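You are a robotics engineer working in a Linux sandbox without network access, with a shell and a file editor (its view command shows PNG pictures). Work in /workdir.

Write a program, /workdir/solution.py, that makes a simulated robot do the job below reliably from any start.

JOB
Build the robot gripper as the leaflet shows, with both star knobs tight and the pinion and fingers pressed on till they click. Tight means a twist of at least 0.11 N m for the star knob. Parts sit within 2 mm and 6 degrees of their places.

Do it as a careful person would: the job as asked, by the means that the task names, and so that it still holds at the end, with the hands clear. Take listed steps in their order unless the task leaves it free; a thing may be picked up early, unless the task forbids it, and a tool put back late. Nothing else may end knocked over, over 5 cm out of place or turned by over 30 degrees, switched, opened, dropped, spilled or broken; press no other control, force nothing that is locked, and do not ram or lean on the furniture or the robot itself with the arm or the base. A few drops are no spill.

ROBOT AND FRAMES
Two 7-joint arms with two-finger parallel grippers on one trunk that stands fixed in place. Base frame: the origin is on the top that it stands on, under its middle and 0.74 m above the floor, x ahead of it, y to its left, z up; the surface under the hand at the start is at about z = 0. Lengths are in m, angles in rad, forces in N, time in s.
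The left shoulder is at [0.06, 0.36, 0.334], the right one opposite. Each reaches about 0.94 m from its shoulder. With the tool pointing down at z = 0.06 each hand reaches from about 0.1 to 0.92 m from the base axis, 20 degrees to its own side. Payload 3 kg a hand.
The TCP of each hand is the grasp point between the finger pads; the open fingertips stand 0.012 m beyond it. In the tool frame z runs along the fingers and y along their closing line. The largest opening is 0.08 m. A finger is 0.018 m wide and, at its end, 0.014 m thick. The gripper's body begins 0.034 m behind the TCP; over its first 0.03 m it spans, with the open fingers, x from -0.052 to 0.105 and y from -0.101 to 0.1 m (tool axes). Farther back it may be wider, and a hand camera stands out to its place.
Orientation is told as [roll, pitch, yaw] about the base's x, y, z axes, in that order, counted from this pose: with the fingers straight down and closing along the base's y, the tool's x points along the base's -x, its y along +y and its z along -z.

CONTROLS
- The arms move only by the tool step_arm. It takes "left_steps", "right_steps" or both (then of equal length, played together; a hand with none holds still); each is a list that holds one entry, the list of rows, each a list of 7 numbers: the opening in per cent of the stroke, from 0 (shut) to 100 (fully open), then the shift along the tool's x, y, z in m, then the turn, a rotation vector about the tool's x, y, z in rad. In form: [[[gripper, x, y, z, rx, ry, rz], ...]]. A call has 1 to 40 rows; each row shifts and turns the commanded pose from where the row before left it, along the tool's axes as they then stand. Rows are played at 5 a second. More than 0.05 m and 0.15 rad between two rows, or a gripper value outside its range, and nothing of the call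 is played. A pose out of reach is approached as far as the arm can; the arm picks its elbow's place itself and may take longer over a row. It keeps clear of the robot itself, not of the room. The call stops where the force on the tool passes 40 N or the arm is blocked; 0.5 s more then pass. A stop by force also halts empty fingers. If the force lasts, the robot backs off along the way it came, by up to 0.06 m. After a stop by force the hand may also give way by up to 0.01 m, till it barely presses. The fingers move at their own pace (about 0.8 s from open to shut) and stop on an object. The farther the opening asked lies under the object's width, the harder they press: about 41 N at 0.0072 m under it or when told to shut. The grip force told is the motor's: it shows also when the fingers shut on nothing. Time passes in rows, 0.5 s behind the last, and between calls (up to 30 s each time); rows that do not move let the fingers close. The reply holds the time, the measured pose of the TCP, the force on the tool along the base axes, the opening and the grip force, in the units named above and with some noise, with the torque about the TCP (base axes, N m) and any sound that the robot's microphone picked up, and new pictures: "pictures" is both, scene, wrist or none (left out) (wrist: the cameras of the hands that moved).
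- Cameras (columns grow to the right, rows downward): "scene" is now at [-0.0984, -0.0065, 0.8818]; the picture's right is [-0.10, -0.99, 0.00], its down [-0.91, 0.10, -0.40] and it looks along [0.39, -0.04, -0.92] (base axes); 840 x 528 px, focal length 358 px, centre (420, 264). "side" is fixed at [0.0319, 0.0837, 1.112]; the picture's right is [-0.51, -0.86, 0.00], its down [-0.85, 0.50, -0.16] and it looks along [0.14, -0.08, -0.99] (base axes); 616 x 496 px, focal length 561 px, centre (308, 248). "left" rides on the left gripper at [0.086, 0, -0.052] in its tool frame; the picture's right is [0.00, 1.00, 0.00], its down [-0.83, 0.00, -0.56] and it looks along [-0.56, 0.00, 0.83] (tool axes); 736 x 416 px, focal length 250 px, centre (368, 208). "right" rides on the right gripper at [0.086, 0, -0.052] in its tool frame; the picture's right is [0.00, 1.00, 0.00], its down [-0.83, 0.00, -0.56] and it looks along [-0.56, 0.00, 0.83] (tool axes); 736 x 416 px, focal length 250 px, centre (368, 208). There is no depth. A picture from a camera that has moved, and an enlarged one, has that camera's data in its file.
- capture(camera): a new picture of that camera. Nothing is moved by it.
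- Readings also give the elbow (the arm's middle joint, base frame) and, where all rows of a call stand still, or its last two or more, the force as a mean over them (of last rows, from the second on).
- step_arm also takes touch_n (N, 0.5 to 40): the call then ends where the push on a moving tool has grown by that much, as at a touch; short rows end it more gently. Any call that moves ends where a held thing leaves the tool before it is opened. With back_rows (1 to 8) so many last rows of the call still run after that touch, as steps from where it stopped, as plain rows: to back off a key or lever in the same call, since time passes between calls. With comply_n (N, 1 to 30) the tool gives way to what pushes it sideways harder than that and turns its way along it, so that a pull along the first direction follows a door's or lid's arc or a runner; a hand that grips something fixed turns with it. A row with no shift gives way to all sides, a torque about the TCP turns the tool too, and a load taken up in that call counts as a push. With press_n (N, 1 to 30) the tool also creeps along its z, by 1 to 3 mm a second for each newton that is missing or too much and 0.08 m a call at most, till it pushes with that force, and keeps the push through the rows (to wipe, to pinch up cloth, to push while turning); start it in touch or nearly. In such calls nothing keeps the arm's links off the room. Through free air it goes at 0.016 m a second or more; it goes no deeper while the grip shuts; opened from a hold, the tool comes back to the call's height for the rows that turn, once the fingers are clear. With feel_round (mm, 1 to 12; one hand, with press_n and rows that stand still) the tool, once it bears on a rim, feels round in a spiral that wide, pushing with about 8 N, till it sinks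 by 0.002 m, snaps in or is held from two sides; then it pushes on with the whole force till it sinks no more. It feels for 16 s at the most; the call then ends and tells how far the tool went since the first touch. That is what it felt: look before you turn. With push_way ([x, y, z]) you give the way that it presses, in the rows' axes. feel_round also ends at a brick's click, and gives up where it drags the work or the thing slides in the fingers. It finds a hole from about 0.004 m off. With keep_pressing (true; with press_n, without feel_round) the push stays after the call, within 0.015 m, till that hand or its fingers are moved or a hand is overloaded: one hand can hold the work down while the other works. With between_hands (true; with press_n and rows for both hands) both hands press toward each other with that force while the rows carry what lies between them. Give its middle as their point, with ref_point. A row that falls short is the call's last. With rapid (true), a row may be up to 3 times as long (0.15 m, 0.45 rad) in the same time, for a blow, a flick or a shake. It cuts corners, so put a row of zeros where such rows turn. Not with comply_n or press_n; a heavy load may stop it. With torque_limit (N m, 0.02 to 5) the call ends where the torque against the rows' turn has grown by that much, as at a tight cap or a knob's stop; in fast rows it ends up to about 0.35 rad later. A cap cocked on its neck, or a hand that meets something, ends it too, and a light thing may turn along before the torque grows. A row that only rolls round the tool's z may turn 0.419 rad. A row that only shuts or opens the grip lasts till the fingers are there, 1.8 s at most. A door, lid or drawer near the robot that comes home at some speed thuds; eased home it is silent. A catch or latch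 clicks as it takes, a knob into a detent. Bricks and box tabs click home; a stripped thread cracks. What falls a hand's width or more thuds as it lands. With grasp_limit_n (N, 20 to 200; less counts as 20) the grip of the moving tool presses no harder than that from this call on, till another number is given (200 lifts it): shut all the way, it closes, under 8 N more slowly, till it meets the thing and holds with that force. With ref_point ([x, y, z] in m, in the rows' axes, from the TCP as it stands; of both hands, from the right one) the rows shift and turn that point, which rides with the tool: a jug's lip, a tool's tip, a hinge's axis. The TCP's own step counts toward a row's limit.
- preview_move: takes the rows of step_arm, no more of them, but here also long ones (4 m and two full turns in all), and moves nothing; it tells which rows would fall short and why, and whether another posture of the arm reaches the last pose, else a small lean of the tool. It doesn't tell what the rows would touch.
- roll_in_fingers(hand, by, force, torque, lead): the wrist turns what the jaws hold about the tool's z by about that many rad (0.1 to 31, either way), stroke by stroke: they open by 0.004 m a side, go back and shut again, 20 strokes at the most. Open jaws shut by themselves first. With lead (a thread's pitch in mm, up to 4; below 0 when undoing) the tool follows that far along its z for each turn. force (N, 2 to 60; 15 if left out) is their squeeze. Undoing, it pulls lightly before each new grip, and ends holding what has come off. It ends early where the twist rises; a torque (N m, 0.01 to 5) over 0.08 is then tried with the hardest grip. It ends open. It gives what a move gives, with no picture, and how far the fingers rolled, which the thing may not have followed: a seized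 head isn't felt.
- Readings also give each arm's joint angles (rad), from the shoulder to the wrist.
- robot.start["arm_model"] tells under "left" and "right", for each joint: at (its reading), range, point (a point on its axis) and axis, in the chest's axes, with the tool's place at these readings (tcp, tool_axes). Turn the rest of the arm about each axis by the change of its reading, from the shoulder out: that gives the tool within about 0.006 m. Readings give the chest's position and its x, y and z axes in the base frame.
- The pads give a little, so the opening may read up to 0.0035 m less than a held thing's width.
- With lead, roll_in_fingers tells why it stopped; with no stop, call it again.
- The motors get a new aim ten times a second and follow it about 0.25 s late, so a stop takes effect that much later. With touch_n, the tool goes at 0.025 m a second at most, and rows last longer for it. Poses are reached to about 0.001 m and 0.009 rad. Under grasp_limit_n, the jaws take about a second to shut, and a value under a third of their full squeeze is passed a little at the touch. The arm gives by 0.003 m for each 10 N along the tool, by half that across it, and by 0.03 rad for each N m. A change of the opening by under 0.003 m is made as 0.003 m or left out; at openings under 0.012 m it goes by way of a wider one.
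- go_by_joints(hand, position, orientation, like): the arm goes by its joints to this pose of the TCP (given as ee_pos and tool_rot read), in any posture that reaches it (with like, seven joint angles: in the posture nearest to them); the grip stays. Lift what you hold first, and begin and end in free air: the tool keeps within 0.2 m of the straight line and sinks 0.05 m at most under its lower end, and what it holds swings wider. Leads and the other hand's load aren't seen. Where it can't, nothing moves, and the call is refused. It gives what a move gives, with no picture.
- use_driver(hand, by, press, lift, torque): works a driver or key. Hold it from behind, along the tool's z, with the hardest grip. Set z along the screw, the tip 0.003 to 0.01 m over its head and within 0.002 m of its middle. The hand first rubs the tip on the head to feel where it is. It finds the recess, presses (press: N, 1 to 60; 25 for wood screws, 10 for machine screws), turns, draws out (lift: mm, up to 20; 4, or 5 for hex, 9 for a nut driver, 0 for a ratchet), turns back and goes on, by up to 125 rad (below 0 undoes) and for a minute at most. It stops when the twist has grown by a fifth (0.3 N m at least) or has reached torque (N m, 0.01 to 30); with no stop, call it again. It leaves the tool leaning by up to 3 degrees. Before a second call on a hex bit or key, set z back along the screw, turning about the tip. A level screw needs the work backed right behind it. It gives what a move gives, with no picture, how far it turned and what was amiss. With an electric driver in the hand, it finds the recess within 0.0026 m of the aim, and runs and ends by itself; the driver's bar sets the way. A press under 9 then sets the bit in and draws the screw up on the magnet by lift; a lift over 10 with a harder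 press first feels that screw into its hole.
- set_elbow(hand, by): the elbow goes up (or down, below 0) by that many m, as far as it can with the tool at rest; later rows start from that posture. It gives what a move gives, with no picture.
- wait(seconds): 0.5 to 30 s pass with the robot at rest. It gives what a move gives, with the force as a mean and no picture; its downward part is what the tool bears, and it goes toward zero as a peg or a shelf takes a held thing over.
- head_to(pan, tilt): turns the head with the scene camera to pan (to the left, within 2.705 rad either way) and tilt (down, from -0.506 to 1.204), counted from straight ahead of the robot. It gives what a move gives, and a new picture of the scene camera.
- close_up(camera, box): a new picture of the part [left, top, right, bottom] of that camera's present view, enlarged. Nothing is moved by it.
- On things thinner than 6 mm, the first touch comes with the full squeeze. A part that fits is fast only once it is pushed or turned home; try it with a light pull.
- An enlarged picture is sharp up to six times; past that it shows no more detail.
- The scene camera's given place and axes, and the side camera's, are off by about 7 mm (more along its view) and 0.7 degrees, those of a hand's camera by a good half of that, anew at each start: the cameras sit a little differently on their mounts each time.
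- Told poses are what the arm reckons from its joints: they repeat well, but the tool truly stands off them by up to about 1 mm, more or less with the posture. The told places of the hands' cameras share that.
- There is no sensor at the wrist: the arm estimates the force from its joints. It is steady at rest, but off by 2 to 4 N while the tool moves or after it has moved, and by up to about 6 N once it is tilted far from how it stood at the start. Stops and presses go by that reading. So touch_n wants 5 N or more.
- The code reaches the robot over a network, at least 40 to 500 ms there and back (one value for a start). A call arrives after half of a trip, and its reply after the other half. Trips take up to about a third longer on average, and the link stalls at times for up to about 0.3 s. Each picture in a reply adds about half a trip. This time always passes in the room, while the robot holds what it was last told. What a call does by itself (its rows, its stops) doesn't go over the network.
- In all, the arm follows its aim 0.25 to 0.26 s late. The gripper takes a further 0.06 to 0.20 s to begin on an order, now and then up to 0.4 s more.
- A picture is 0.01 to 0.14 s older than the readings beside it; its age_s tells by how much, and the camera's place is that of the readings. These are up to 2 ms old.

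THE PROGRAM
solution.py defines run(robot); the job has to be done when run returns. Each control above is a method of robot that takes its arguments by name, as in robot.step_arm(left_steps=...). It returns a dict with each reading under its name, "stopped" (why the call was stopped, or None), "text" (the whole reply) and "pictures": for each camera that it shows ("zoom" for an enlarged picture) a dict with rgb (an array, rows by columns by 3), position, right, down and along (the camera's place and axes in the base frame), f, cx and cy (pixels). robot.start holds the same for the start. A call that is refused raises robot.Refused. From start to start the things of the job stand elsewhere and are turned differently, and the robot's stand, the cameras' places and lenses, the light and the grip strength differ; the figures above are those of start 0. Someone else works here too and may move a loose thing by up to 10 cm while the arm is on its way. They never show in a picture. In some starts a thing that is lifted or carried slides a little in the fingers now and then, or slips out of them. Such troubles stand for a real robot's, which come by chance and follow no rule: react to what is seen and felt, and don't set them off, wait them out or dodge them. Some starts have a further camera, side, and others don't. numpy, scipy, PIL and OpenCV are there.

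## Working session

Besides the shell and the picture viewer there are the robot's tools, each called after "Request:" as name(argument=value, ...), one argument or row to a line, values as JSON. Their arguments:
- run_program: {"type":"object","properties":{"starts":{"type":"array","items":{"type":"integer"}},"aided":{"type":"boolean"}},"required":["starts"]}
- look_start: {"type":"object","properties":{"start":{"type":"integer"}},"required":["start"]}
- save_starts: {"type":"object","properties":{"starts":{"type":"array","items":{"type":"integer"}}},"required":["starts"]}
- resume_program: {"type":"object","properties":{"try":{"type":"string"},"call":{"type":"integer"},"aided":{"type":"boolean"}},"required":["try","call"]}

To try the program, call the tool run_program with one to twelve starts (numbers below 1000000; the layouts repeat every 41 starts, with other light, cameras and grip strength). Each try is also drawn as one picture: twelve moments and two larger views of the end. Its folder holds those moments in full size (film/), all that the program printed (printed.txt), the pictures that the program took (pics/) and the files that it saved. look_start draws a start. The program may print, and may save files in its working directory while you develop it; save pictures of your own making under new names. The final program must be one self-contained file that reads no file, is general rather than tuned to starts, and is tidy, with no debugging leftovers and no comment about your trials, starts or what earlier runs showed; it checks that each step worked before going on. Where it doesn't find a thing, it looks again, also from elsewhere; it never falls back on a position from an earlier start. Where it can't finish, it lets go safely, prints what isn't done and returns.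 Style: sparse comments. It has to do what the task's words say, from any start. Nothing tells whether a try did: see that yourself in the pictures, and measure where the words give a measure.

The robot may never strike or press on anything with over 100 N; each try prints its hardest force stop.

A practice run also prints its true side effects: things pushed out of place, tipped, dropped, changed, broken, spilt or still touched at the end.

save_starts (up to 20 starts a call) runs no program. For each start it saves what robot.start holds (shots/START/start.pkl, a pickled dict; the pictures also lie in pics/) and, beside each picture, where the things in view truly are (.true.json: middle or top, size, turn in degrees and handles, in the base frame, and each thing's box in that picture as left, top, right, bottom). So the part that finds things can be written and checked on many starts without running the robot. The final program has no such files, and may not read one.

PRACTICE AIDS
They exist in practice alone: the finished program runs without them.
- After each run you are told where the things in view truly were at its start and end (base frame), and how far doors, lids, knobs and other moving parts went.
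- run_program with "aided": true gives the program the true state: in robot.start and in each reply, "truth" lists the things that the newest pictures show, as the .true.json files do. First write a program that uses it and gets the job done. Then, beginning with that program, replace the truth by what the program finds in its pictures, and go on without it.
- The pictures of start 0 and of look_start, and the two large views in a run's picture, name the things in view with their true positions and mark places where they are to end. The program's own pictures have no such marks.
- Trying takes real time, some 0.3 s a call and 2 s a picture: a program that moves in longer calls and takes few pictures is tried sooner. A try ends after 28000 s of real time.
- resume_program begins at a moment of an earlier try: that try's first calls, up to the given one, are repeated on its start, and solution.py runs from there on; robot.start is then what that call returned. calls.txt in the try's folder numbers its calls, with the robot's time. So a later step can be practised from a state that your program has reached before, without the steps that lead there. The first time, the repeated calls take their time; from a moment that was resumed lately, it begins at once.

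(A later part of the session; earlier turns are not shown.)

```bash
cd /workdir; ls runs | tail -14; for d in runs/031_*; do echo "== $d"; grep -n "TROUBLE" $d/log.txt | cut -c1-150; done
```

```text
030_start53
030_start54
031_start43
031_start45
031_start47
031_start48
031_start52
031_start53
031_start62
031_start64
031_start65
031_start71
031_start81
031_start85
== runs/031_start43
120:[78 t181] TROUBLE Trouble('the servo slid in the jaws') 
163:[112 t252] TROUBLE Trouble('the left arm took another posture') 
178:[120 t271] TROUBLE Trouble('something is in the way next to the pinion') 
197:[135 t305] TROUBLE Lost("the pinion isn't where it was") 
224:[163 t364] TROUBLE Lost("the pinion isn't where it was") 
243:[181 t398] TROUBLE Trouble('something is in the way next to the pinion') 
299:[228 t484] TROUBLE Trouble('the rack slid in the jaws') 
745:[577 t1657] TROUBLE Lost('the finger slipped out of the left hand') 
820:[637 t1786] TROUBLE Trouble('the finger slid in the jaws') 
863:[673 t1858] TROUBLE Trouble("the jaws didn't get hold of the tip") 
870:[679 t1865] TROUBLE Lost("the tip isn't where it was") 
== runs/031_start45
196:[137 t250] TROUBLE Trouble('the rack slid in the jaws') 
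452:[342 t831] TROUBLE Trouble('the knob slid in the jaws') 
678:[513 t1381] TROUBLE Lost('the finger slipped out of the right hand') 
769:[580 t1503] TROUBLE Trouble("the jaws didn't get hold of the tip") 
775:[586 t1510] TROUBLE Lost("the tip isn't where it was") 
794:[603 t1546] TROUBLE Trouble('the right arm took another posture') 
== runs/031_start47
142:[92 t166] TROUBLE Trouble('the rack slid in the jaws') 
328:[249 t444] TROUBLE Trouble("the hands didn't get to the knob together") 
714:[541 t1438] TROUBLE Trouble('the tip slid in the jaws') 
736:[560 t1469] TROUBLE Trouble('the tip slid in the jaws') 
== runs/031_start48
172:[117 t206] TROUBLE Trouble('the rack slid in the jaws') 
232:[170 t296] TROUBLE Trouble("the jaws didn't get hold of the spacer") 
238:[176 t302] TROUBLE Lost("the spacer isn't where it was") 
306:[237 t403] TROUBLE Trouble('the cover slid in the jaws') 
684:[522 t1363] TROUBLE Lost('the finger slipped out of the right hand') 
795:[610 t1534] TROUBLE Trouble('the right arm took another posture') 
== runs/031_start52
144:[87 t177] TROUBLE Lost('the servo slipped out of the right hand') 
178:[117 t231] TROUBLE Lost('the servo slipped out of the right hand') 
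247:[168 t308] TROUBLE Trouble("the pinion doesn't go in") 
289:[202 t363] TROUBLE Trouble("the jaws didn't get hold of the rack") 
303:[216 t381] TROUBLE Trouble('the rack slid in the jaws') 
424:[321 t552] TROUBLE Trouble('the cover slid in the jaws') 
754:[575 t1426] TROUBLE Lost('the finger slipped out of the right hand') 
792:[608 t1490] TROUBLE Trouble('the finger slid in the jaws') 
892:[673 t1624] TROUBLE Lost('the finger slipped out of the right hand') 
922:[691 t1650] TROUBLE Trouble('the finger slid in the jaws') 
== runs/031_start53
225:[140 t244] TROUBLE Trouble('the rack slid in the jaws') 
288:[174 t311] TROUBLE Trouble('the left arm took another posture') 
294:[176 t314] TROUBLE Trouble('the left arm took another posture') 
380:[222 t386] TROUBLE Lost("the spacer isn't where it was") 
1150:[622 t1595] TROUBLE Lost("the tip isn't where it was") 
== runs/031_start62
144:[95 t204] TROUBLE Trouble("the jaws didn't get hold of the pinion") 
151:[101 t209] TROUBLE Lost("the pinion isn't where it was") 
198:[134 t256] TROUBLE Trouble("the pinion doesn't go in") 
250:[179 t328] TROUBLE Trouble('the rack slid in the jaws') 
407:[314 t547] TROUBLE Trouble("the hands didn't get to the knob together") 
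== runs/031_start64
153:[100 t202] TROUBLE Trouble("the jaws didn't get hold of the rack") 
162:[109 t216] TROUBLE Trouble("the jaws didn't get hold of the rack") 
171:[118 t230] TROUBLE Trouble("the jaws didn't get hold of the rack") 
180:[127 t243] TROUBLE Trouble("the jaws didn't get hold of the rack") 
265:[177 t336] TROUBLE Trouble('the rack slid in the jaws') 
296:[195 t368] TROUBLE Trouble('the rack slid in the jaws') 
934:[533 t1498] TROUBLE Trouble('the finger slid in the jaws') 
== runs/031_start65
110:[67 t134] TROUBLE Lost("the servo isn't where it was") 
225:[148 t253] TROUBLE Trouble("the jaws didn't get hold of the rack") 
243:[159 t266] TROUBLE Lost('the rack slipped out of the right hand') 
260:[172 t295] TROUBLE Lost("the rack isn't where it was") 
300:[193 t343] TROUBLE Trouble('something is in the way next to the rack') 
317:[202 t365] TROUBLE Lost("the rack isn't where it was") 
340:[214 t396] TROUBLE Trouble('something is in the way next to the rack') 
359:[225 t421] TROUBLE Lost('the rack slipped out of the right hand') 
466:[281 t532] TROUBLE Lost("the rack isn't where it was") 
== runs/031_start71
160:[97 t172] TROUBLE Trouble('the rack slid in the jaws') 
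204:[137 t240] TROUBLE Trouble('the rack slid in the jaws') 
247:[175 t303] TROUBLE Trouble('the spacer slid in the jaws') 
483:[362 t866] TROUBLE Lost("the knob isn't where it was") 
== runs/031_start81
139:[89 t175] TROUBLE Trouble("the jaws didn't get hold of the pinion") 
145:[95 t180] TROUBLE Lost("the pinion isn't where it was") 
223:[158 t289] TROUBLE Trouble('the rack slid in the jaws') 
453:[343 t816] TROUBLE Trouble('the knob slid in the jaws') 
651:[493 t1318] TROUBLE Lost('the finger slipped out of the right hand') 
670:[508 t1348] TROUBLE Lost('the finger slipped out of the right hand') 
== runs/031_start85
```

```bash
cd /workdir; lg(){ awk -v a=$2 -v b=$3 '{n=substr($1,2)+0} n>=a && n<=b' runs/$1/log.txt | grep -v "stops so far: [0-9]*, the hardest at [0-9]* N$" | cut -c1-220; }; echo 43; lg 031_start43 106 125; echo 45; lg 031_start45 598 606; echo 53; lg 031_start53 168 180; echo 48; lg 031_start48 605 613
```

```text
43
[106 t234]    swing left [ 0.54 -0.39 -0.21 -2.4  -0.03  1.53 -0.76] miss 0.022 0.9 
[107 t237]    swing left [-0.24  0.09 -0.32 -2.33 -0.12  2.42 -0.48] miss 0.011 0.8 
[108 t239]    swing left [-1.03  0.58 -0.41 -2.26 -0.19  3.3  -0.2 ] miss 0.043 1.3 
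[109 t239] identify pinion left [np.float64(0.2), np.float64(0.84)] [  0.8 -18.5  -0.2] up [0. 0. 1.] z -0.2
[109 t239]   shift pinion 24 0 0 []
[110 t245]    rows 2 miss [-0.3 -0.6 -0.3  1.4 -1.4 -1. ] F [ 0.6  0.4 -1.1] w 0.0122
[111 t247]    swing left [-0.69  0.42 -0.33 -2.03 -0.22  3.11 -0.39] miss 0.021 0.8 
[111 t247] REFUSED go_by_joints it found no way there; nothing moved
[111 t247]    by rows [-0.69  0.42 -0.33 -2.03 -0.19  3.11 -0.41] [-0.39  1.21 -1.05 -1.66  0.19  2.1  -2.1 ]
[112 t252]    rows 23 miss [-1.5 -0.7  0.   6.5 -4.5 12.3] F [1.4 2.7 0.1] w 0.0122
[112 t252] TROUBLE Trouble('the left arm took another posture') 
[113 t254]       > step_arm {} left hand out of reach, approached as far as the arm can: row 3 (row 3: the arm would meet the other arm; short by 0.006 m and 0.0 rad)
[113 t254]    rows 3 miss [-3.7  0.2  3.3 -1.1  0.1  2.6] F [ 1.6  3.4 -1. ] w 0.0122
[113 t254] REFUSED go_by_joints it found no way there; nothing moved
[113 t254]    by rows [-0.88  0.7  -0.41 -1.66 -0.59  1.94 -1.69] [-0.87  0.7  -0.42 -1.66 -0.59  1.93 -1.7 ]
[114 t257]    rows 10 miss [-3.6  0.5  2.9 -1.1  0.1  2.6] F [ 1.7  3.4 -1.3] w 0.0122
[115 t257]   shift pinion 24 0 0 []
[116 t262]    swing left [-0.35  1.2  -1.07 -1.44  0.17  1.84 -2.05] miss 0.052 0.9 
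[116 t262] REFUSED go_by_joints it found no way there; nothing moved
[116 t262]    by rows [-0.37  1.16 -1.03 -1.44  0.12  1.85 -2.02] [-0.39  1.21 -1.05 -1.66  0.19  2.1  -2.1 ]
[117 t266]    rows 10 miss [-1.  -0.2 -1.  -0.8  0.3  3.2] F [ 1.1  2.1 -1. ] w 0.0122
[118 t266] identify pinion left [np.float64(0.92), np.float64(0.92)] [-0.5 -0.5  0.1] up [0. 0. 1.] z -0.1
[119 t268]    rows 2 miss [-1.1 -0.2 -1.3 -0.8  0.3  3.2] F [ 1.  2. -1.] w 0.0
[120 t271]       > step_arm {'touch_n': 12} left hand out of reach, approached as far as the arm can: row 11 (row 11: the arm would meet the robot's body; short by 0.005 m and 0.0 rad)
[120 t271]    rows 13 miss [ 12.3   0.1 -12.6  -0.5   0.3   3. ] F [ 0.8  3.4 -0.7] w 0.0
[120 t271] TROUBLE Trouble('something is in the way next to the pinion') 
[121 t273]    rows 2 miss [ 0.1 -0.1  0.   0.   0.   0. ] F [ 0.7  3.4 -0.7] w 0.008
[122 t274]    rows 3 miss [ 0.2 -0.2 -0.1  1.5 -2.  -1.3] F [ 0.9  2.5 -1.5] w 0.008
[123 t274]   shift pinion 24 0 0 []
[124 t279]    rows 2 miss [ 0.1 -0.3  0.4  0.8 -0.  -0.6] F [ 0.9  2.7 -1.3] w 0.0121
[125 t282]    swing left [-0.3   1.05 -1.01 -1.8   1.26  2.54 -0.59] miss 0.041 0.4 
45
[598 t1537]    rows 18 miss [ 0.3 -0.2  0.  -1.  -3.   0.9] F [ 0.3 -0.7  0.4] w 0.0284
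[599 t1537]   low 0.61 [ 0.   0.8  0.   0.   0.  18.5] joint [ 0.4  0.7  0.2  0.   0.  15.8]
[600 t1539]    rows 2 miss [ 0.4 -0.1  0.  -1.  -5.   0.9] F [ 0.4 -0.7  0.4] w 0.014
[601 t1539]   shut tip 0.014 0.5 [ -0.6   0.    0.    0.    0.  -22. ] hold [-0.4 -0.8  0.1 -4.6 -1.1 -4.5]
[602 t1541]    rows 4 miss [-0.5  0.2 -0.7  0.   0.  -0. ] F [-0.4 -0.2 -1.5] w 0.014
[602 t1541] REFUSED go_by_joints it found no way there; nothing moved
[602 t1541]    by rows [ 0.11  0.28  0.64 -2.64  2.59  3.46  1.44] [ 0.47  0.1   0.45 -2.62  1.31  3.    1.65]
[603 t1546]    rows 20 miss [ 0.1 -0.4 -0.3 -1.4 -3.1  0.5] F [-1.5  1.4  0.4] w 0.014
[603 t1546] TROUBLE Trouble('the right arm took another posture') 
[604 t1546] REFUSED go_by_joints it found no way there; nothing moved
[604 t1546]    by rows [-0.37  0.66  1.35 -2.39  1.9   3.59  0.79] [ 0.12  0.47  0.76 -2.43  0.9   3.16  0.69]
[605 t1550]    rows 10 miss [ 0.5  0.   0.4 -4.2  2.6 -2.1] F [-1.2  0.1  0. ] w 0.014
[606 t1552]    swing right [ 0.61  0.27  0.16 -2.46 -0.11  2.72  0.6 ] miss 0.043 0.5 
53
[168 t297] identify rack left [np.float64(0.85), np.float64(0.78)] [0.1 3.6 0. ] up [0. 0. 1.] z -0.5
[169 t302]    rows 18 miss [-0.6 -0.1 -0.2  2.  -0.  -3.8] F [-0.7 -0.5  0.8] w 0.0185
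[170 t302]   low 0.53 [ 0.1 -0.3  0.   0.   0.  -0.5] joint [ 0.2  0.   0.2  0.   0.  -0.4]
[171 t304]    rows 2 miss [-0.5  0.2 -0.3  0.   0.  -3.8] F [-0.7 -0.5  0.8] w 0.0064
[172 t304]   shut rack 0.0064 0.54 [-0.1 -0.1  0.   0.   0.  -8. ] hold [ -1.1   0.2  -0.4   0.8   1.5 -10.3]
[173 t306]    rows 4 miss [-0.1 -0.1 -0.8 -0.  -2.  -3.8] F [-1.4 -1.6 -0.5] w 0.0064
[173 t306] REFUSED go_by_joints it found no way there; nothing moved
[173 t306]    by rows [-0.61  0.23  0.76 -2.7   2.62  3.46 -0.95] [-0.73  0.27  0.27 -2.48  1.37  3.01 -0.65]
[174 t311]    rows 20 miss [-1.1 -0.3 -0.5 -5.  -0.5  1.2] F [ 0.6 -0.5 -0.4] w 0.0064
[174 t311] TROUBLE Trouble('the left arm took another posture') 
[175 t311]   refit leaflet 0.64 [10. 20.  0.]
[175 t311] REFUSED go_by_joints it found no way there; nothing moved
[175 t311]    by rows [-1.55  0.71  1.14 -2.26  1.92  3.54 -1.49] [-1.14  0.32  0.63 -2.49  0.97  3.09 -1.2 ]
[176 t314]    rows 10 miss [-0.1  0.7  0.4  3.8  1.8  5.9] F [ 0.6 -1.6 -1.8] w 0.0064
[176 t314] TROUBLE Trouble('the left arm took another posture') 
[177 t314]   refit leaflet 0.6 [  0. -20. -10.]
[177 t314] REFUSED go_by_joints it found no way there; nothing moved
[177 t314]    by rows [-1.58  0.8   1.18 -2.15  1.95  3.65 -2.44] [-1.16  0.36  0.65 -2.44  0.99  3.15 -1.67]
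[178 t318]    rows 10 miss [ 0.5  0.7  0.2  0.2  5.3 -8.1] F [-1.1 -1.9 -1. ] w 0.0064
[179 t321]    swing left [-0.74 -0.08  0.12 -2.72  0.02  2.64 -0.9 ] miss 0.044 0.8 
[180 t322]    swing left [-0.54  0.08 -0.08 -2.72  0.02  2.8  -0.9 ] miss 0.005 0.6 
48
[605 t1525]    rows 18 miss [-0.1  0.4  0.1 -0.   2.   3. ] F [3.3 1.8 1.2] w 0.026
[606 t1525]   low 0.74 [-0.2  0.1  0.   0.   0.   9.3] joint [0.1 0.1 0.1 0.  0.  4.4]
[607 t1527]    rows 2 miss [ 0.1  0.4  0.1 -2.   2.   1. ] F [3.3 1.8 1.2] w 0.014
[608 t1527]   shut tip 0.014 0.65 [-0.3  0.1  0.   0.   0.  -3.3] hold [ 0.1  0.2  0.3  2.7 -0.4  3. ]
[609 t1529]    rows 4 miss [-0.2 -0.2  0.1 -0.   2.   3. ] F [-0.4  1.6  0. ] w 0.014
[609 t1529] REFUSED go_by_joints it found no way there; nothing moved
[609 t1529]    by rows [-0.64  0.23  0.6  -2.71  2.66  3.42  1.13] [ 0.19  0.12  0.32 -2.6   1.33  2.96  1.49]
[610 t1534]    rows 20 miss [ 0.1 -0.1 -0.3 -5.4  2.3  3.5] F [ 1.9  0.  -0.4] w 0.014
[610 t1534] TROUBLE Trouble('the right arm took another posture') 
[611 t1534]   refit leaflet 0.52 [  0. -12.   0.]
[611 t1534] REFUSED go_by_joints it found no way there; nothing moved
[611 t1534]    by rows [-0.77  0.7   1.34 -2.38  1.92  3.58  0.61] [-0.15  0.43  0.75 -2.51  0.92  3.19  0.53]
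[612 t1540]    rows 20 miss [ 0.  -0.1  0.2  4.8 -1.2  0.8] F [ 2.3 -0.1  0.9] w 0.014
[613 t1542]    swing right [ 0.47  0.16  0.17 -2.63 -0.08  2.79  0.45] miss 0.029 0.4 
```

```bash
cd /workdir; for d in runs/031_*; do echo "== $d"; grep -n -i "stopped\|force stop\|stops so far" $d/log.txt | grep -v "touch" | awk '{k=$0; sub(/^[0-9]*:\[[0-9]* t[0-9]*\]/,"",k); if(!(k in s)){s[k]=1; print}}' | cut -c1-220 | head -12; done
```

```text
== runs/031_start43
564:[443 t1115]       > roll_in_fingers {'hand': 'left', 'by': 1.5707963267948966, 'force': 15, 'torque': 0.14, 'lead': 0.8} fingers rolled: 0.977 | strokes: 2 | stopped: the twist at the wrist rose to the torque asked f
567:[445 t1138]       > roll_in_fingers {'hand': 'left', 'by': 1.5707963267948966, 'force': 60, 'torque': 0.17, 'lead': 0.8} fingers rolled: 1.309 | strokes: 2 | stopped: the twist at the wrist rose to the torque asked f
695:[538 t1552]       > roll_in_fingers {'hand': 'right', 'by': 1.5707963267948966, 'force': 15, 'torque': 0.14, 'lead': 0.8} fingers rolled: 0.977 | strokes: 2 | stopped: the twist at the wrist rose to the torque asked 
698:[540 t1572]       > roll_in_fingers {'hand': 'right', 'by': 1.5707963267948966, 'force': 60, 'torque': 0.17, 'lead': 0.8} fingers rolled: 0.733 | strokes: 2 | stopped: the twist at the wrist rose to the torque asked 
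743:[577 t1657]       > step_arm {} stopped in row 3 (left hand): the held thing left the tool; the commanded pose is now the measured one
== runs/031_start45
409:[307 t751]       > roll_in_fingers {'hand': 'right', 'by': 1.5707963267948966, 'force': 15, 'torque': 0.14, 'lead': 0.8} fingers rolled: 0.314 | strokes: 2 | stopped: the twist at the wrist rose to the torque asked f
412:[309 t769]       > roll_in_fingers {'hand': 'right', 'by': 1.5707963267948966, 'force': 60, 'torque': 0.17, 'lead': 0.8} fingers rolled: 0.646 | strokes: 2 | stopped: the twist at the wrist rose to the torque asked f
567:[428 t1192]       > roll_in_fingers {'hand': 'left', 'by': 1.5707963267948966, 'force': 15, 'torque': 0.14, 'lead': 0.8} fingers rolled: 1.1 | strokes: 3 | stopped: the twist at the wrist rose to the torque asked for
570:[430 t1208]       > roll_in_fingers {'hand': 'left', 'by': 1.5707963267948966, 'force': 60, 'torque': 0.17, 'lead': 0.8} fingers rolled: 0.035 | strokes: 2 | stopped: the twist at the wrist rose to the torque asked f
676:[513 t1381]       > step_arm {} stopped in row 3 (right hand): the held thing left the tool; the commanded pose is now the measured one
== runs/031_start47
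413:[311 t754]       > roll_in_fingers {'hand': 'left', 'by': 1.5707963267948966, 'force': 15, 'torque': 0.14, 'lead': 0.8} fingers rolled: 0.035 | strokes: 2 | stopped: the twist at the wrist rose to the torque asked fo
416:[313 t770]       > roll_in_fingers {'hand': 'left', 'by': 1.5707963267948966, 'force': 60, 'torque': 0.17, 'lead': 0.8} fingers rolled: 0.471 | strokes: 2 | stopped: the twist at the wrist rose to the torque asked fo
538:[403 t1128]       > roll_in_fingers {'hand': 'right', 'by': 1.5707963267948966, 'force': 15, 'torque': 0.14, 'lead': 0.8} fingers rolled: 0.035 | strokes: 2 | stopped: the twist at the wrist rose to the torque asked 
541:[405 t1143]       > roll_in_fingers {'hand': 'right', 'by': 1.5707963267948966, 'force': 60, 'torque': 0.17, 'lead': 0.8} fingers rolled: 0.035 | strokes: 2 | stopped: the twist at the wrist rose to the torque asked 
== runs/031_start48
446:[346 t787]       > roll_in_fingers {'hand': 'left', 'by': 1.5707963267948966, 'force': 15, 'torque': 0.14, 'lead': 0.8} fingers rolled: 0.035 | strokes: 2 | stopped: the twist at the wrist rose to the torque asked fo
449:[348 t806]       > roll_in_fingers {'hand': 'left', 'by': 1.5707963267948966, 'force': 60, 'torque': 0.17, 'lead': 0.8} fingers rolled: 0.82 | strokes: 2 | stopped: the twist at the wrist rose to the torque asked for
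570:[437 t1178]       > roll_in_fingers {'hand': 'right', 'by': 1.5707963267948966, 'force': 15, 'torque': 0.14, 'lead': 0.8} fingers rolled: 0.035 | strokes: 2 | stopped: the twist at the wrist rose to the torque asked 
573:[439 t1191]       > roll_in_fingers {'hand': 'right', 'by': 1.5707963267948966, 'force': 60, 'torque': 0.17, 'lead': 0.8} fingers rolled: 0.035 | strokes: 2 | stopped: the twist at the wrist rose to the torque asked 
682:[522 t1363]       > go_by_joints {'hand': 'right'} stopped (right hand): the held thing left the tool; the commanded pose is now the measured one
683:[522 t1363]    swing right [ 1.45  0.02 -0.61 -2.6   0.65  3.14  1.41] miss 0.25 134.0 stopped (right hand): the held thing left the tool; the commanded pose is now the measured one
== runs/031_start52
142:[87 t177]       > step_arm {} stopped in row 3 (right hand): the held thing left the tool; the commanded pose is now the measured one
567:[432 t943]       > roll_in_fingers {'hand': 'left', 'by': 1.5707963267948966, 'force': 15, 'torque': 0.14, 'lead': 0.8} fingers rolled: 0.349 | strokes: 2 | stopped: the twist at the wrist rose to the torque asked fo
570:[434 t958]       > roll_in_fingers {'hand': 'left', 'by': 1.5707963267948966, 'force': 60, 'torque': 0.17, 'lead': 0.8} fingers rolled: 0.297 | strokes: 2 | stopped: the twist at the wrist rose to the torque asked fo
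692:[525 t1314]       > roll_in_fingers {'hand': 'right', 'by': 1.5707963267948966, 'force': 15, 'torque': 0.14, 'lead': 0.8} fingers rolled: 0.297 | strokes: 2 | stopped: the twist at the wrist rose to the torque asked 
695:[527 t1331]       > roll_in_fingers {'hand': 'right', 'by': 1.5707963267948966, 'force': 60, 'torque': 0.17, 'lead': 0.8} fingers rolled: 0.489 | strokes: 2 | stopped: the twist at the wrist rose to the torque asked 
752:[575 t1426]       > go_by_joints {'hand': 'right'} stopped (right hand): the held thing left the tool; the commanded pose is now the measured one
753:[575 t1426]    swing right [ 0.86  0.42  0.16 -2.02 -0.1   2.43  0.3 ] miss 2.273 152.1 stopped (right hand): the held thing left the tool; the commanded pose is now the measured one
848:[651 t1574]       > step_arm {} stops so far: 1, the hardest at 40 N | stopped in row 2 (right hand): the force on the tool passed its limit at 40 N (the readings are from after the stop); the commanded pose is now t
850:[652 t1575]       > step_arm {} stops so far: 1, the hardest at 40 N
855:[654 t1588]       > go_by_joints {'hand': 'right'} stops so far: 1, the hardest at 40 N
890:[673 t1624]       > step_arm {} stops so far: 1, the hardest at 40 N | stopped in row 3 (right hand): the held thing left the tool; the commanded pose is now the measured one
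965:[715 t1692]       > step_arm {'press_n': 14} stops so far: 1, the hardest at 40 N
== runs/031_start53
121:[88 t166]       > step_arm {} stops so far: 1, the hardest at 41 N | stopped in row 1 (left hand): the force on the tool passed its limit at 41 N (the readings are from after the stop); the commanded pose is now the 
123:[89 t167]       > step_arm {} stops so far: 1, the hardest at 41 N
132:[93 t172]       > go_by_joints {'hand': 'left'} stops so far: 1, the hardest at 41 N
157:[108 t196]       > step_arm {'press_n': 14} stops so far: 1, the hardest at 41 N
160:[109 t199]       > step_arm {'press_n': 22} stops so far: 2, the hardest at 41 N | stopped in row 8 (left hand): the force on the tool passed its limit at 40 N (the readings are from after the stop); the commanded po
163:[110 t200]       > step_arm {'press_n': 30} stops so far: 3, the hardest at 41 N | stopped in row 3 (left hand): the force on the tool passed its limit at 40 N (the readings are from after the stop); the commanded po
166:[111 t201]       > step_arm {} stops so far: 3, the hardest at 41 N
176:[116 t206]       > go_by_joints {'hand': 'left'} stops so far: 3, the hardest at 41 N
185:[121 t216]       > step_arm {'press_n': 14} stops so far: 3, the hardest at 41 N
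188:[122 t218]       > step_arm {'press_n': 22} stops so far: 3, the hardest at 41 N
191:[123 t221]       > step_arm {'press_n': 30} heard: snap | stops so far: 3, the hardest at 41 N
391:[230 t398]       > go_by_joints {'hand': 'right'} stops so far: 3, the hardest at 41 N
== runs/031_start62
498:[382 t861]       > roll_in_fingers {'hand': 'left', 'by': 1.5707963267948966, 'force': 15, 'torque': 0.14, 'lead': 0.8} fingers rolled: 0.489 | strokes: 2 | stopped: the twist at the wrist rose to the torque asked fo
501:[384 t878]       > roll_in_fingers {'hand': 'left', 'by': 1.5707963267948966, 'force': 60, 'torque': 0.17, 'lead': 0.8} fingers rolled: 0.611 | strokes: 2 | stopped: the twist at the wrist rose to the torque asked fo
628:[478 t1242]       > roll_in_fingers {'hand': 'right', 'by': 1.5707963267948966, 'force': 15, 'torque': 0.14, 'lead': 0.8} fingers rolled: 0.297 | strokes: 2 | stopped: the twist at the wrist rose to the torque asked 
631:[480 t1262]       > roll_in_fingers {'hand': 'right', 'by': 1.5707963267948966, 'force': 60, 'torque': 0.17, 'lead': 0.8} fingers rolled: 0.82 | strokes: 2 | stopped: the twist at the wrist rose to the torque asked f
== runs/031_start64
187:[135 t255]       > step_arm {} stops so far: 1, the hardest at 66 N | stopped in row 1 (left hand): the force on the tool passed its limit at 66 N (the readings are from after the stop); the commanded pose is now the
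190:[137 t257]       > step_arm {} stops so far: 1, the hardest at 66 N
192:[138 t259]       > go_by_joints {'hand': 'left'} stops so far: 1, the hardest at 66 N
220:[152 t289]       > go_by_joints {'hand': 'right'} stops so far: 1, the hardest at 66 N
507:[313 t596]       > roll_in_fingers {'hand': 'right', 'by': 1.5707963267948966, 'force': 15, 'torque': 0.14, 'lead': 0.8} stops so far: 1, the hardest at 66 N | fingers rolled: 1.571 | strokes: 2
603:[361 t889]       > roll_in_fingers {'hand': 'right', 'by': 1.5707963267948966, 'force': 15, 'torque': 0.14, 'lead': 0.8} stops so far: 1, the hardest at 66 N | fingers rolled: 1.239 | strokes: 2 | stopped: the twist 
607:[363 t906]       > roll_in_fingers {'hand': 'right', 'by': 1.5707963267948966, 'force': 60, 'torque': 0.17, 'lead': 0.8} stops so far: 1, the hardest at 66 N | fingers rolled: 0.314 | strokes: 2 | stopped: the twist 
705:[416 t1024]       > roll_in_fingers {'hand': 'left', 'by': 1.5707963267948966, 'force': 15, 'torque': 0.14, 'lead': 0.8} stops so far: 1, the hardest at 66 N | fingers rolled: 1.571 | strokes: 2
797:[462 t1298]       > roll_in_fingers {'hand': 'left', 'by': 1.5707963267948966, 'force': 15, 'torque': 0.14, 'lead': 0.8} stops so far: 1, the hardest at 66 N | fingers rolled: 0.209 | strokes: 2 | stopped: the twist 
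801:[464 t1310]       > roll_in_fingers {'hand': 'left', 'by': 1.5707963267948966, 'force': 60, 'torque': 0.17, 'lead': 0.8} stops so far: 1, the hardest at 66 N | fingers rolled: 1.571 | strokes: 2
808:[468 t1334]       > roll_in_fingers {'hand': 'left', 'by': 1.5707963267948966, 'force': 60, 'torque': 0.17, 'lead': 0.8} stops so far: 1, the hardest at 66 N | fingers rolled: 1.571 | strokes: 3
815:[472 t1352]       > roll_in_fingers {'hand': 'left', 'by': 1.5707963267948966, 'force': 60, 'torque': 0.17, 'lead': 0.8} stops so far: 1, the hardest at 66 N | fingers rolled: 0.017 | strokes: 2 | stopped: the twist 
== runs/031_start65
172:[120 t212]       > step_arm {} stops so far: 1, the hardest at 40 N | stopped in row 1 (right hand): the force on the tool passed its limit at 40 N (the readings are from after the stop); the commanded pose is now th
174:[121 t213]       > step_arm {} stops so far: 1, the hardest at 40 N
183:[125 t218]       > go_by_joints {'hand': 'right'} stops so far: 1, the hardest at 40 N
241:[159 t266]       > go_by_joints {'hand': 'right'} stops so far: 1, the hardest at 40 N | stopped (right hand): the held thing left the tool; the commanded pose is now the measured one
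242:[159 t266]    swing right [ 0.81  0.53  0.2  -1.9  -0.15  2.41  0.35] miss 1.839 99.8 stopped (right hand): the held thing left the tool; the commanded pose is now the measured one
312:[200 t362]       > go_by_joints {'hand': 'left'} stops so far: 1, the hardest at 40 N
== runs/031_start71
437:[327 t782]       > roll_in_fingers {'hand': 'right', 'by': 1.5707963267948966, 'force': 15, 'torque': 0.14, 'lead': 0.8} fingers rolled: 0.489 | strokes: 2 | stopped: the twist at the wrist rose to the torque asked f
440:[329 t797]       > roll_in_fingers {'hand': 'right', 'by': 1.5707963267948966, 'force': 60, 'torque': 0.17, 'lead': 0.8} fingers rolled: 0.297 | strokes: 2 | stopped: the twist at the wrist rose to the torque asked f
617:[471 t1282]       > roll_in_fingers {'hand': 'left', 'by': 1.5707963267948966, 'force': 15, 'torque': 0.14, 'lead': 0.8} fingers rolled: 0.681 | strokes: 2 | stopped: the twist at the wrist rose to the torque asked f
620:[473 t1302]       > roll_in_fingers {'hand': 'left', 'by': 1.5707963267948966, 'force': 60, 'torque': 0.17, 'lead': 0.8} fingers rolled: 0.96 | strokes: 2 | stopped: the twist at the wrist rose to the torque asked fo
== runs/031_start81
427:[322 t766]       > roll_in_fingers {'hand': 'left', 'by': 1.5707963267948966, 'force': 15, 'torque': 0.14, 'lead': 0.8} fingers rolled: 0.035 | strokes: 2 | stopped: the twist at the wrist rose to the torque asked fo
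430:[324 t784]       > roll_in_fingers {'hand': 'left', 'by': 1.5707963267948966, 'force': 60, 'torque': 0.17, 'lead': 0.8} fingers rolled: 0.785 | strokes: 2 | stopped: the twist at the wrist rose to the torque asked fo
573:[434 t1176]       > roll_in_fingers {'hand': 'right', 'by': 1.5707963267948966, 'force': 15, 'torque': 0.14, 'lead': 0.8} fingers rolled: 1.082 | strokes: 3 | stopped: the twist at the wrist rose to the torque asked 
576:[436 t1193]       > roll_in_fingers {'hand': 'right', 'by': 1.5707963267948966, 'force': 60, 'torque': 0.17, 'lead': 0.8} fingers rolled: 0.297 | strokes: 2 | stopped: the twist at the wrist rose to the torque asked 
668:[508 t1348]       > step_arm {} stopped in row 9 (right hand): the held thing left the tool; the commanded pose is now the measured one
== runs/031_start85
298:[215 t357]       > step_arm {} stops so far: 1, the hardest at 40 N | stopped in row 1 (left hand): the force on the tool passed its limit at 40 N (the readings are from after the stop); the commanded pose is now the
300:[216 t359]       > step_arm {} stops so far: 1, the hardest at 40 N
305:[219 t362]       > go_by_joints {'hand': 'left'} stops so far: 1, the hardest at 40 N
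367:[252 t415]       > go_by_joints {'hand': 'right'} stops so far: 1, the hardest at 40 N
386:[263 t440]       > roll_in_fingers {'hand': 'right', 'by': 1.5707963267948966, 'force': 15, 'torque': 0.14, 'lead': 0.8} stops so far: 1, the hardest at 40 N | fingers rolled: 1.571 | strokes: 2
482:[311 t716]       > roll_in_fingers {'hand': 'right', 'by': 1.5707963267948966, 'force': 15, 'torque': 0.14, 'lead': 0.8} stops so far: 1, the hardest at 40 N | fingers rolled: 0.82 | strokes: 2 | stopped: the twist a
486:[313 t731]       > roll_in_fingers {'hand': 'right', 'by': 1.5707963267948966, 'force': 60, 'torque': 0.17, 'lead': 0.8} stops so far: 1, the hardest at 40 N | fingers rolled: 0.035 | strokes: 2 | stopped: the twist 
590:[369 t828]       > roll_in_fingers {'hand': 'left', 'by': 1.5707963267948966, 'force': 15, 'torque': 0.14, 'lead': 0.8} stops so far: 1, the hardest at 40 N | fingers rolled: 1.571 | strokes: 2
690:[419 t1113]       > roll_in_fingers {'hand': 'left', 'by': 1.5707963267948966, 'force': 15, 'torque': 0.14, 'lead': 0.8} stops so far: 1, the hardest at 40 N | fingers rolled: 0.035 | strokes: 2 | stopped: the twist 
694:[421 t1127]       > roll_in_fingers {'hand': 'left', 'by': 1.5707963267948966, 'force': 60, 'torque': 0.17, 'lead': 0.8} stops so far: 1, the hardest at 40 N | fingers rolled: 0.297 | strokes: 2 | stopped: the twist 
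766:[459 t1197]       > step_arm {'press_n': 14} stops so far: 1, the hardest at 40 N
769:[460 t1200]       > step_arm {'press_n': 22} heard: snap | stops so far: 1, the hardest at 40 N
```

```bash
cd /workdir; lg(){ awk -v a=$2 -v b=$3 '{n=substr($1,2)+0} n>=a && n<=b' runs/$1/log.txt | grep -v "stops so far: [0-9]*, the hardest at [0-9]* N$" | cut -c1-260; }; echo 64; lg 031_start64 126 139; echo 53; lg 031_start53 83 90; lg 031_start53 105 124; echo 65; lg 031_start65 117 121; echo 85;  lg 031_start85 212 217; echo 52; lg 031_start52 647 652
```

```text
64
[126 t242]    rows 2 miss [ 0.2  0.1  0.4 -2.   2.   2.3] F [2.7 0.5 0.7] w 0.0122
[127 t243]    rows 2 miss [ 0.2  0.1  0.4 -2.   2.   2.3] F [2.7 0.4 0.7] w 0.0122
[127 t243] TROUBLE Trouble("the jaws didn't get hold of the rack") 
[128 t245]    rows 2 miss [-0.  -0.   0.1  0.   0.   0. ] F [2.7 0.5 0.7] w 0.0201
[129 t246]    rows 3 miss [-0.5 -0.4 -0.4  0.   2.  -2. ] F [ 0.4 -0.5 -1.3] w 0.0201
[131 t248]    swing left [-1.01  0.09 -0.18 -2.7   0.05  2.8   1.8 ] miss 0.068 0.7 
[132 t248] identify rack left [np.float64(0.71), np.float64(0.57)] [-0.8 -0.1 -0.1] up [0. 0. 1.] z -0.4
[133 t253]    rows 13 miss [ 0.1 -0.2  0.1 -2.   2.  -3.4] F [ 2.2 -0.4  1.8] w 0.0201
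[134 t253]   low 0.61 [-0.2 -0.4  0.   0.   0.  -0.8] joint [-0.3 -0.1 -0.2  0.   0.  -1.8]
[135 t255]       > step_arm {} stops so far: 1, the hardest at 66 N | stopped in row 1 (left hand): the force on the tool passed its limit at 66 N (the readings are from after the stop); the commanded pose is now the measured one
[135 t255]    rows 2 miss [ 0.6 -0.2 -1.  -2.   2.  -3.4] F [ 1.4 -0.1  2.4] w 0.0065
[136 t255]   shut rack 0.0065 0.46 [-0.7  0.4  0.   0.   0.   4.4] hold [-1.4  0.5 -1.   2.5  3.1 -2.1]
[137 t257]    rows 3 miss [-0.7 -0.1  1.5  2.  -2.  -0. ] F [ 1.  -0.6  0.8] w 0.0061
[138 t259]    swing left [-0.78  0.33 -0.26 -2.23  0.15  2.55  1.75] miss 0.038 0.6 
[139 t259] identify body left [np.float64(0.68)] [ 0.9 -0.1  0.4] up [0. 0. 1.] z 0.1
53
[83 t160]    rows 11 miss [ 1.  -0.2  0.7 -2.6  2.6 -1. ] F [-2.   0.  -1.2] w 0.0193
[84 t160]   held servo 0.33 0.45 0.4 [ 0.5 -0.  -1.  -0.5  7.6 -0.7] w 0.0193
[85 t160]   low 0.65 [ 0.6 -0.2  0.   0.   0.  -0.8] joint [ 0.3 -0.  -0.2  0.   0.   2.4]
[86 t161]    rows 3 miss [ 0.5 -0.3  0.5 -2.6  2.6  1.5] F [-2.1  0.4 -0.7] w 0.0193
[87 t165]    rows 14 miss [ 0.4  0.1  1.2 -2.6  2.6  1.5] F [-0.9 -1.3  0.1] w 0.0193
[87 t165]   in servo 0 0 [-0.5  0.2  7.3  2.6  2.6 -1.5] [-0.9 -1.3  0.1]
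[88 t166]       > step_arm {} stops so far: 1, the hardest at 41 N | stopped in row 1 (left hand): the force on the tool passed its limit at 41 N (the readings are from after the stop); the commanded pose is now the measured one
[88 t166]    rows 2 miss [-0.1  0.3 -0.5 -2.   0.   0. ] F [-0.9 -1.3  0.4] w 0.0227
[89 t167]    rows 2 miss [ 0.1 -0.2 -0.2  0.   0.  -1. ] F [-0.1 -0.1  0.4] w 0.0277
[90 t169]    rows 3 miss [-0.1  0.5  0.4  0.   2.   0. ] F [-2.5 -1.3 -1.4] w 0.0277
[105 t188]   low 0.57 [ 0.1  0.2  0.   0.   0.  -0.5] joint [ 0.   0.1  0.1  0.   0.  -0.8]
[106 t190]    rows 3 miss [-0.3 -0.4  0.4  0.8 -1.9  1. ] F [ 0.1 -1.1  0.6] w 0.0252
[107 t194]       > step_arm {'touch_n': 8} stops so far: 1, the hardest at 41 N | stopped in row 16 (left hand): the force on the tool changed by as much as was asked; the commanded pose now lies on the row's line, as far along as the tool got
[107 t194]    rows 16 miss [ 0.1  0.  -3.6  0.8 -1.9  1. ] F [-1.4 -1.7  0. ] w 0.0252
[107 t194]   in pinion 0 0 [-0.   0.   2.6 -0.4 -2.1 -1. ] [-1.4 -1.7  0. ]
[108 t196]    rows 9 miss [ 0.4  0.3  0.2 -2.   1.  -2. ] F [-2.6  3.1 14.7] w 0.0252
[108 t196]   press pinion 14 53.1 [-2.6  3.1 14.7] 0.0252
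[109 t199]       > step_arm {'press_n': 22} stops so far: 2, the hardest at 41 N | stopped in row 8 (left hand): the force on the tool passed its limit at 40 N (the readings are from after the stop); the commanded pose is now the measured one
[109 t199]    rows 9 miss [ 0.4  0.4 -2.5 -7.   1.   0. ] F [-2.3  0.5  3.4] w 0.0252
[109 t199]   press pinion 22 50.7 [-2.3  0.5  3.4] 0.0252
[110 t200]       > step_arm {'press_n': 30} stops so far: 3, the hardest at 41 N | stopped in row 3 (left hand): the force on the tool passed its limit at 40 N (the readings are from after the stop); the commanded pose is now the measured one
[110 t200]    rows 9 miss [0.  0.3 0.  0.  0.  0. ] F [-2.5 -0.6  3.1] w 0.0252
[110 t200]   press pinion 30 50.7 [-2.5 -0.6  3.1] 0.0252
[111 t201]    rows 1 miss [ 0.   0.  -0.1  0.   0.   0. ] F [-2.  -1.2  0.3] w 0.0252
[112 t202]    rows 2 miss [ 0.  -0.   0.1  0.   0.   0. ] F [-2.  -1.1 -0.2] w 0.0342
[113 t203]    rows 3 miss [-0.4 -0.4  0.4  0.   0.   0. ] F [-0.1 -2.  -1.7] w 0.0342
[114 t203] identify body left [np.float64(0.62)] [ 0.1 -0.5  0.1] up [0. 0. 1.] z 0.1
[114 t203]   member pinion 0.7 [  -0.4   -0.5    3.     0.     0.  1565.6]
[115 t205]    rows 2 miss [-0.3 -0.4  0.4  0.   0.   0. ] F [-0.1 -2.  -1.6] w 0.0274
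[116 t206]    swing left [-0.71  0.3  -0.28 -2.32  0.16  2.61  1.25] miss 0.033 0.3 
[117 t206] identify body left [np.float64(0.65)] [ 0.  -0.1  0. ] up [0. 0. 1.] z 0.1
[118 t208]    rows 2 miss [0.  0.2 0.1 4.  0.  1.9] F [-2.5 -0.5 -1.2] w 0.0
[119 t211]    rows 10 miss [ 0.1 -0.1 -0.8  2.   2.   2.1] F [-2.4  0.5  0. ] w 0.0
[120 t213]       > step_arm {'touch_n': 8} stops so far: 3, the hardest at 41 N | stopped in row 9 (left hand): the force on the tool changed by as much as was asked; the commanded pose now lies on the row's line, as far along as the tool got
[120 t213]    rows 13 miss [ 0.5 -0.2 -6.8  4.   0.   2.1] F [-2.3 -1.   1.2] w 0.0
[121 t216]    rows 9 miss [ 0.   0.1  0.3 -2.   4.  -0. ] F [-3.2  3.8 15.1] w 0.0
[121 t216]   press pinion 14 60.9 [-3.2  3.8 15.1] 0.0
[122 t218]    rows 9 miss [ 0.   0.1 -4.8 -1.   4.  -0. ] F [-4.4  5.7 20.3] w 0.0
[122 t218]   press pinion 22 60.8 [-4.4  5.7 20.3] 0.0
[123 t221]    rows 9 miss [ 0.1  0.1 -6.8 -1.   2.  -0. ] F [-8.7  8.6 28.7] w 0.0
[123 t221]   press pinion 30 59.9 [-8.7  8.6 28.7] 0.0
[124 t222]    rows 1 miss [-0.5  0.7 -0.3  0.   0.   0. ] F [-1.3 -0.6  2.2] w 0.0
[124 t222]   thumb pinion 1.8
65
[117 t206]    rows 9 miss [-0.2 -0.5  0.3  5.   2.   0. ] F [-1.4 -3.  13.7] w 0.0251
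[117 t206]   press pinion 14 53.1 [-1.4 -3.  13.7] 0.0251
[118 t208]    rows 9 miss [-0.2 -0.8 -4.9  5.   2.   0. ] F [-3.7 -6.7 21.9] w 0.0251
[118 t208]   press pinion 22 53.1 [-3.7 -6.7 21.9] 0.0251
[119 t211]       > step_arm {'press_n': 30} heard: snap
[119 t211]    rows 9 miss [-0.4 -0.4 -5.   5.   3.   0. ] F [ -5.6 -10.3  28.8] w 0.0251
[119 t211]   press pinion 30 50.4 [ -5.6 -10.3  28.8] 0.0251
[120 t212]       > step_arm {} stops so far: 1, the hardest at 40 N | stopped in row 1 (right hand): the force on the tool passed its limit at 40 N (the readings are from after the stop); the commanded pose is now the measured one
[120 t212]    rows 1 miss [-0.3 -0.3  0.   3.   2.   0. ] F [-0.4 -0.3  0.9] w 0.0251
[121 t213]    rows 2 miss [ 0.   0.  -0.1  0.   0.   0. ] F [-1.1 -0.3  0.3] w 0.034
85
[212 t352] identify cover left [np.float64(0.75), np.float64(0.27)] [-0.3 -0.3 -0.3] up [0. 0. 1.] z -0.3
[213 t356]    rows 13 miss [-0.6  0.4 -0.1 -2.  -0.   2.5] F [ 0.6 -0.2 -0.5] w 0.0678
[214 t356]   low 0.49 [0.  0.5 0.  0.  0.  1.9] joint [-0.1  0.3 -0.3  0.   0.  -1.2]
[215 t357]       > step_arm {} stops so far: 1, the hardest at 40 N | stopped in row 1 (left hand): the force on the tool passed its limit at 40 N (the readings are from after the stop); the commanded pose is now the measured one
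[215 t357]    rows 2 miss [-1.   0.1  0.7  4.   2.   4.5] F [ 0.4  0.2 -1.1] w 0.0594
[216 t359]    rows 2 miss [ 0.1  0.  -0.   0.   0.   0. ] F [ 0.   0.1 -1.1] w 0.055
[217 t359]   shut cover 0.055 0.58 [ 1.   0.6  0.   0.   0.  -0.6] hold [-0.5  0.4  0.3  1.6  0.4  1.6]
52
[647 t1565]    rows 3 miss [-0.4  0.2  0.8 -2.   0.  -2.8] F [-0.7  1.1 -0.1] w 0.0339
[648 t1567]    swing right [ 0.97  0.2   0.22 -2.62 -0.13  2.81  0.  ] miss 0.016 0.6 
[649 t1570]    rows 12 miss [-0.5 -0.2 -0.1  2.   0.6 -3.4] F [-0.2  1.8  2.7] w 0.0339
[650 t1573]    rows 10 miss [-0.2 -0.4 -1.8 -0.   0.6 -3.4] F [-0.4  1.3  5. ] w 0.0339
[650 t1573]   put finger [-0.2 -0.4  0.2 -0.   0.6 -3.4] height -0.2 [-0.4  1.3  5. ]
[651 t1574]       > step_arm {} stops so far: 1, the hardest at 40 N | stopped in row 2 (right hand): the force on the tool passed its limit at 40 N (the readings are from after the stop); the commanded pose is now the measured one
[651 t1574]    rows 2 miss [-0.  -0.1  1.5  0.   0.   0. ] F [-0.3  0.6  3.2] w 0.0459
[652 t1575]    rows 3 miss [ 0.8  0.8  0.1  0.  -1.  -0. ] F [-1.2  2.5  0.1] w 0.0459
[652 t1575]   shift finger 324 486 4 [np.float64(2.8), np.float64(3.9), np.float64(2.9), np.float64(3.5), np.float64(4.1)]
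```

```bash
cd /workdir; lg(){ awk -v a=$2 -v b=$3 '{n=substr($1,2)+0} n>=a && n<=b' runs/$1/log.txt | grep -v "stops so far: [0-9]*, the hardest at [0-9]* N$" | cut -c1-200; }; echo 81; lg 031_start81 488 520; grep -h -B3 "slipped out" runs/0[23]*/log.txt | grep "left the tool" | grep ">" | cut -c1-120 | sed 's/^\[[0-9]* t[0-9]*\] *//; s/stops so far.*N | //' | sort | uniq -c; grep -h "slipped out" runs/0[23]*/log.txt | sed 's/.*Lost//' | sort | uniq -c
```

```text
81
[488 t1306]   low 0.86 [ 0.3  0.3  0.   0.   0.  -0.3] joint [ 0.1  0.2 -0.2  0.   0.  -0.4]
[489 t1308]    rows 2 miss [ 0.4 -0.1 -0.   2.   2.8 -1.7] F [ 0.8 -3.7 -0.5] w 0.0132
[490 t1308]   shut finger 0.0132 0.91 [-0.   0.   0.3  2.2  0.   0.3] hold [ 0.5  0.2  0.5  5.2 -2.8  2.1]
[491 t1309]    rows 3 miss [ 0.1  0.4 -0.3  2.   2.8 -1.7] F [ 2.3 -3.1 -1.6] w 0.0132
[491 t1309] REFUSED go_by_joints it found no way there; nothing moved
[491 t1309]    by rows [ 0.63  0.08  0.59 -2.85 -0.3   2.05  0.75] [ 0.8   0.33  0.36 -2.28 -0.02  1.87 -2.2 ]
[492 t1316]    rows 30 miss [-0.1 -0.4 -0.5  2.4 -3.4  2.7] F [-2.4 -2.  -0.2] w 0.0132
[493 t1318]       > step_arm {'touch_n': 10} stopped in row 4 (right hand): the held thing left the tool; the commanded pose is now the measured one
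[493 t1318]    rows 12 miss [-25.6  -0.2 -28.6   1.   -1.2   3.6] F [-0.9 -1.2  0.8] w 0.0
[493 t1318] TROUBLE Lost('the finger slipped out of the right hand') 
[494 t1319]    rows 2 miss [ 0.2  0.  -0.  -0.   2.  -0. ] F [-1.  -0.9  0.9] w 0.008
[494 t1319] search finger [ 0.195 -0.009  0.   ]
[495 t1322]    swing right [ 0.92 -0.37  0.27 -2.7   0.13  2.35 -1.8 ] miss 0.011 0.3 
[496 t1323]    rows 2 miss [ 0.1 -0.6  0.1 -4.   2.   2. ] F [-0.6 -1.1  0.7] w 0.0796
[497 t1323]   seen finger 0.59 [0.207 0.02  0.007] up [ 0.994  0.    -0.113] 59
[499 t1323]   shift finger 324 454 4 [np.float64(2.5), np.float64(2.9), np.float64(3.0), np.float64(2.8), np.float64(2.7)]
[500 t1335]    rows 2 miss [ 0.1 -0.6  0.1 -4.   2.   2. ] F [-0.6 -1.2  0.7] w 0.026
[501 t1337]    swing right [ 0.81  0.39  0.37 -2.26 -0.06  2.08 -2.15] miss 0.013 0.8 
[502 t1337] identify finger right [np.float64(0.84), np.float64(0.83)] [-0.4 -0.6 -0.2] up [ 0.994  0.    -0.113] z 9.9
[503 t1341]    rows 13 miss [ 0.8  0.1  0.7 -1.2 -1.9 -3.7] F [-2.  -1.6  1. ] w 0.026
[504 t1341]   low 0.8 [-0.2 -0.   0.   0.   0.  -0.9] joint [0.2 0.3 0.  0.  0.  2.5]
[505 t1343]    rows 2 miss [ 0.9 -0.   0.6  0.3 -1.9  0.6] F [ 0.2 -1.4  0.3] w 0.0132
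[506 t1343]   shut finger 0.0132 0.57 [-0.  -0.3 -0.1 -6.3  0.   0.7] hold [ 1.3 -0.1 -0.  -3.7 -0.4  0. ]
[507 t1345]    rows 3 miss [ 0.8 -0.5  0.9  2.3 -1.9  0.6] F [-0.2 -3.7  0. ] w 0.0141
[507 t1345] REFUSED go_by_joints it found no way there; nothing moved
[507 t1345]    by rows [ 0.79  0.39  0.39 -2.26 -0.07  2.08 -2.14] [ 0.99  0.53  0.29 -2.12 -0.36  1.47  0.75]
[508 t1348]       > step_arm {} stopped in row 9 (right hand): the held thing left the tool; the commanded pose is now the measured one
[508 t1348]    rows 30 miss [  -47.6    10.5   -41.8   295.6  -518.7 -1923.3] F [-1.  -1.7 -0.1] w 0.0
[508 t1348] TROUBLE Lost('the finger slipped out of the right hand') 
[509 t1349]    rows 2 miss [-0.1 -0.   0.   0.   0.   0. ] F [-1.  -1.4  0.2] w 0.008
[509 t1349] search finger [0.199 0.009 0.   ]
[510 t1352]    swing right [ 0.97 -0.32  0.22 -2.67  0.1   2.35 -1.25] miss 0.009 0.8 
[511 t1353]    rows 2 miss [ 0.3 -0.7  0.4  3.   3.   0.4] F [-2.3 -2.2 -0.6] w 0.0796
[512 t1353]   seen finger 0.75 [ 0.228 -0.063  0.007] up [ 0.994  0.    -0.113] -45
[513 t1353]   seen finger 0.8 [ 0.228 -0.063  0.007] up [ 0.994  0.    -0.113] -45
[514 t1353]   shift finger 324 476 5 [np.float64(2.9), np.float64(3.4), np.float64(3.3), np.float64(3.4), np.float64(2.8)]
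[515 t1366]    swing right [ 0.13 -0.38  0.11 -2.51  0.05  1.88 -0.22] miss 0.011 0.4 
[516 t1368]    swing right [-0.7  -0.45  0.   -2.35  0.    1.4   0.8 ] miss 0.033 0.5 
[517 t1371]    swing left [-0.06  0.   -0.14 -2.24 -0.02  1.73  0.62] miss 0.139 0.8 
[518 t1374]    swing left [-0.8   0.46 -0.31 -2.12 -0.04  2.05  2.05] miss 0.04 0.7 
[519 t1374] identify finger left [np.float64(0.76)] [-0.6  0.1 -0.1] up [ 0.994  0.    -0.113] z 10.0
[520 t1378]    rows 13 miss [ 1.5 -0.2  0.8 -1.9 -1.9  0.2] F [3.7 1.8 1.1] w 0.0262
      1 > go_by_joints {'hand': 'left'} stopped (left hand): the held thing left the tool; the commanded pose i
      1 > go_by_joints {'hand': 'left'} stopped (left hand): the held thing left the tool; the commanded pose is
      1 > go_by_joints {'hand': 'right'} stopped (right hand): the held 
      2 > go_by_joints {'hand': 'right'} stopped (right hand): the held thing left the tool; the commanded pos
      1 > go_by_joints {'hand': 'right'} stopped (right hand): the held thing left the tool; the commanded pose
      1 > step_arm {'touch_n': 10} stopped in row 12 (right hand): the h
      1 > step_arm {'touch_n': 10} stopped in row 4 (right hand): the held thing left the tool; the commanded 
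      1 > step_arm {} stopped in row 3 (left hand): the held thing left the tool; the commanded pose is now th
      1 > step_arm {} stopped in row 3 (left hand): the held thing left the tool; the commanded pose is now the 
      1 > step_arm {} stopped in row 3 (right hand): the held thing lef
      1 > step_arm {} stopped in row 3 (right hand): the held thing left
      1 > step_arm {} stopped in row 3 (right hand): the held thing left the tool; the commanded pose is now t
      2 > step_arm {} stopped in row 3 (right hand): the held thing left the tool; the commanded pose is now th
      1 > step_arm {} stopped in row 3 (right hand): the held thing left the tool; the commanded pose is now the
      1 > step_arm {} stopped in row 4 (right hand): the held thing left the tool; the commanded pose is now th
      1 > step_arm {} stopped in row 9 (right hand): the held thing left the tool; the commanded pose is now t
      1 ('the cover slipped out of the right hand') 
      1 ('the finger slipped out of the left hand') 
      6 ('the finger slipped out of the right hand') 
      1 ('the knob slipped out of the right hand') 
      1 ('the rack slipped out of the left hand') 
      3 ('the rack slipped out of the right hand') 
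      2 ('the servo slipped out of the left hand') 
      2 ('the servo slipped out of the right hand') 
      1 ('the spacer slipped out of the right hand') 
```

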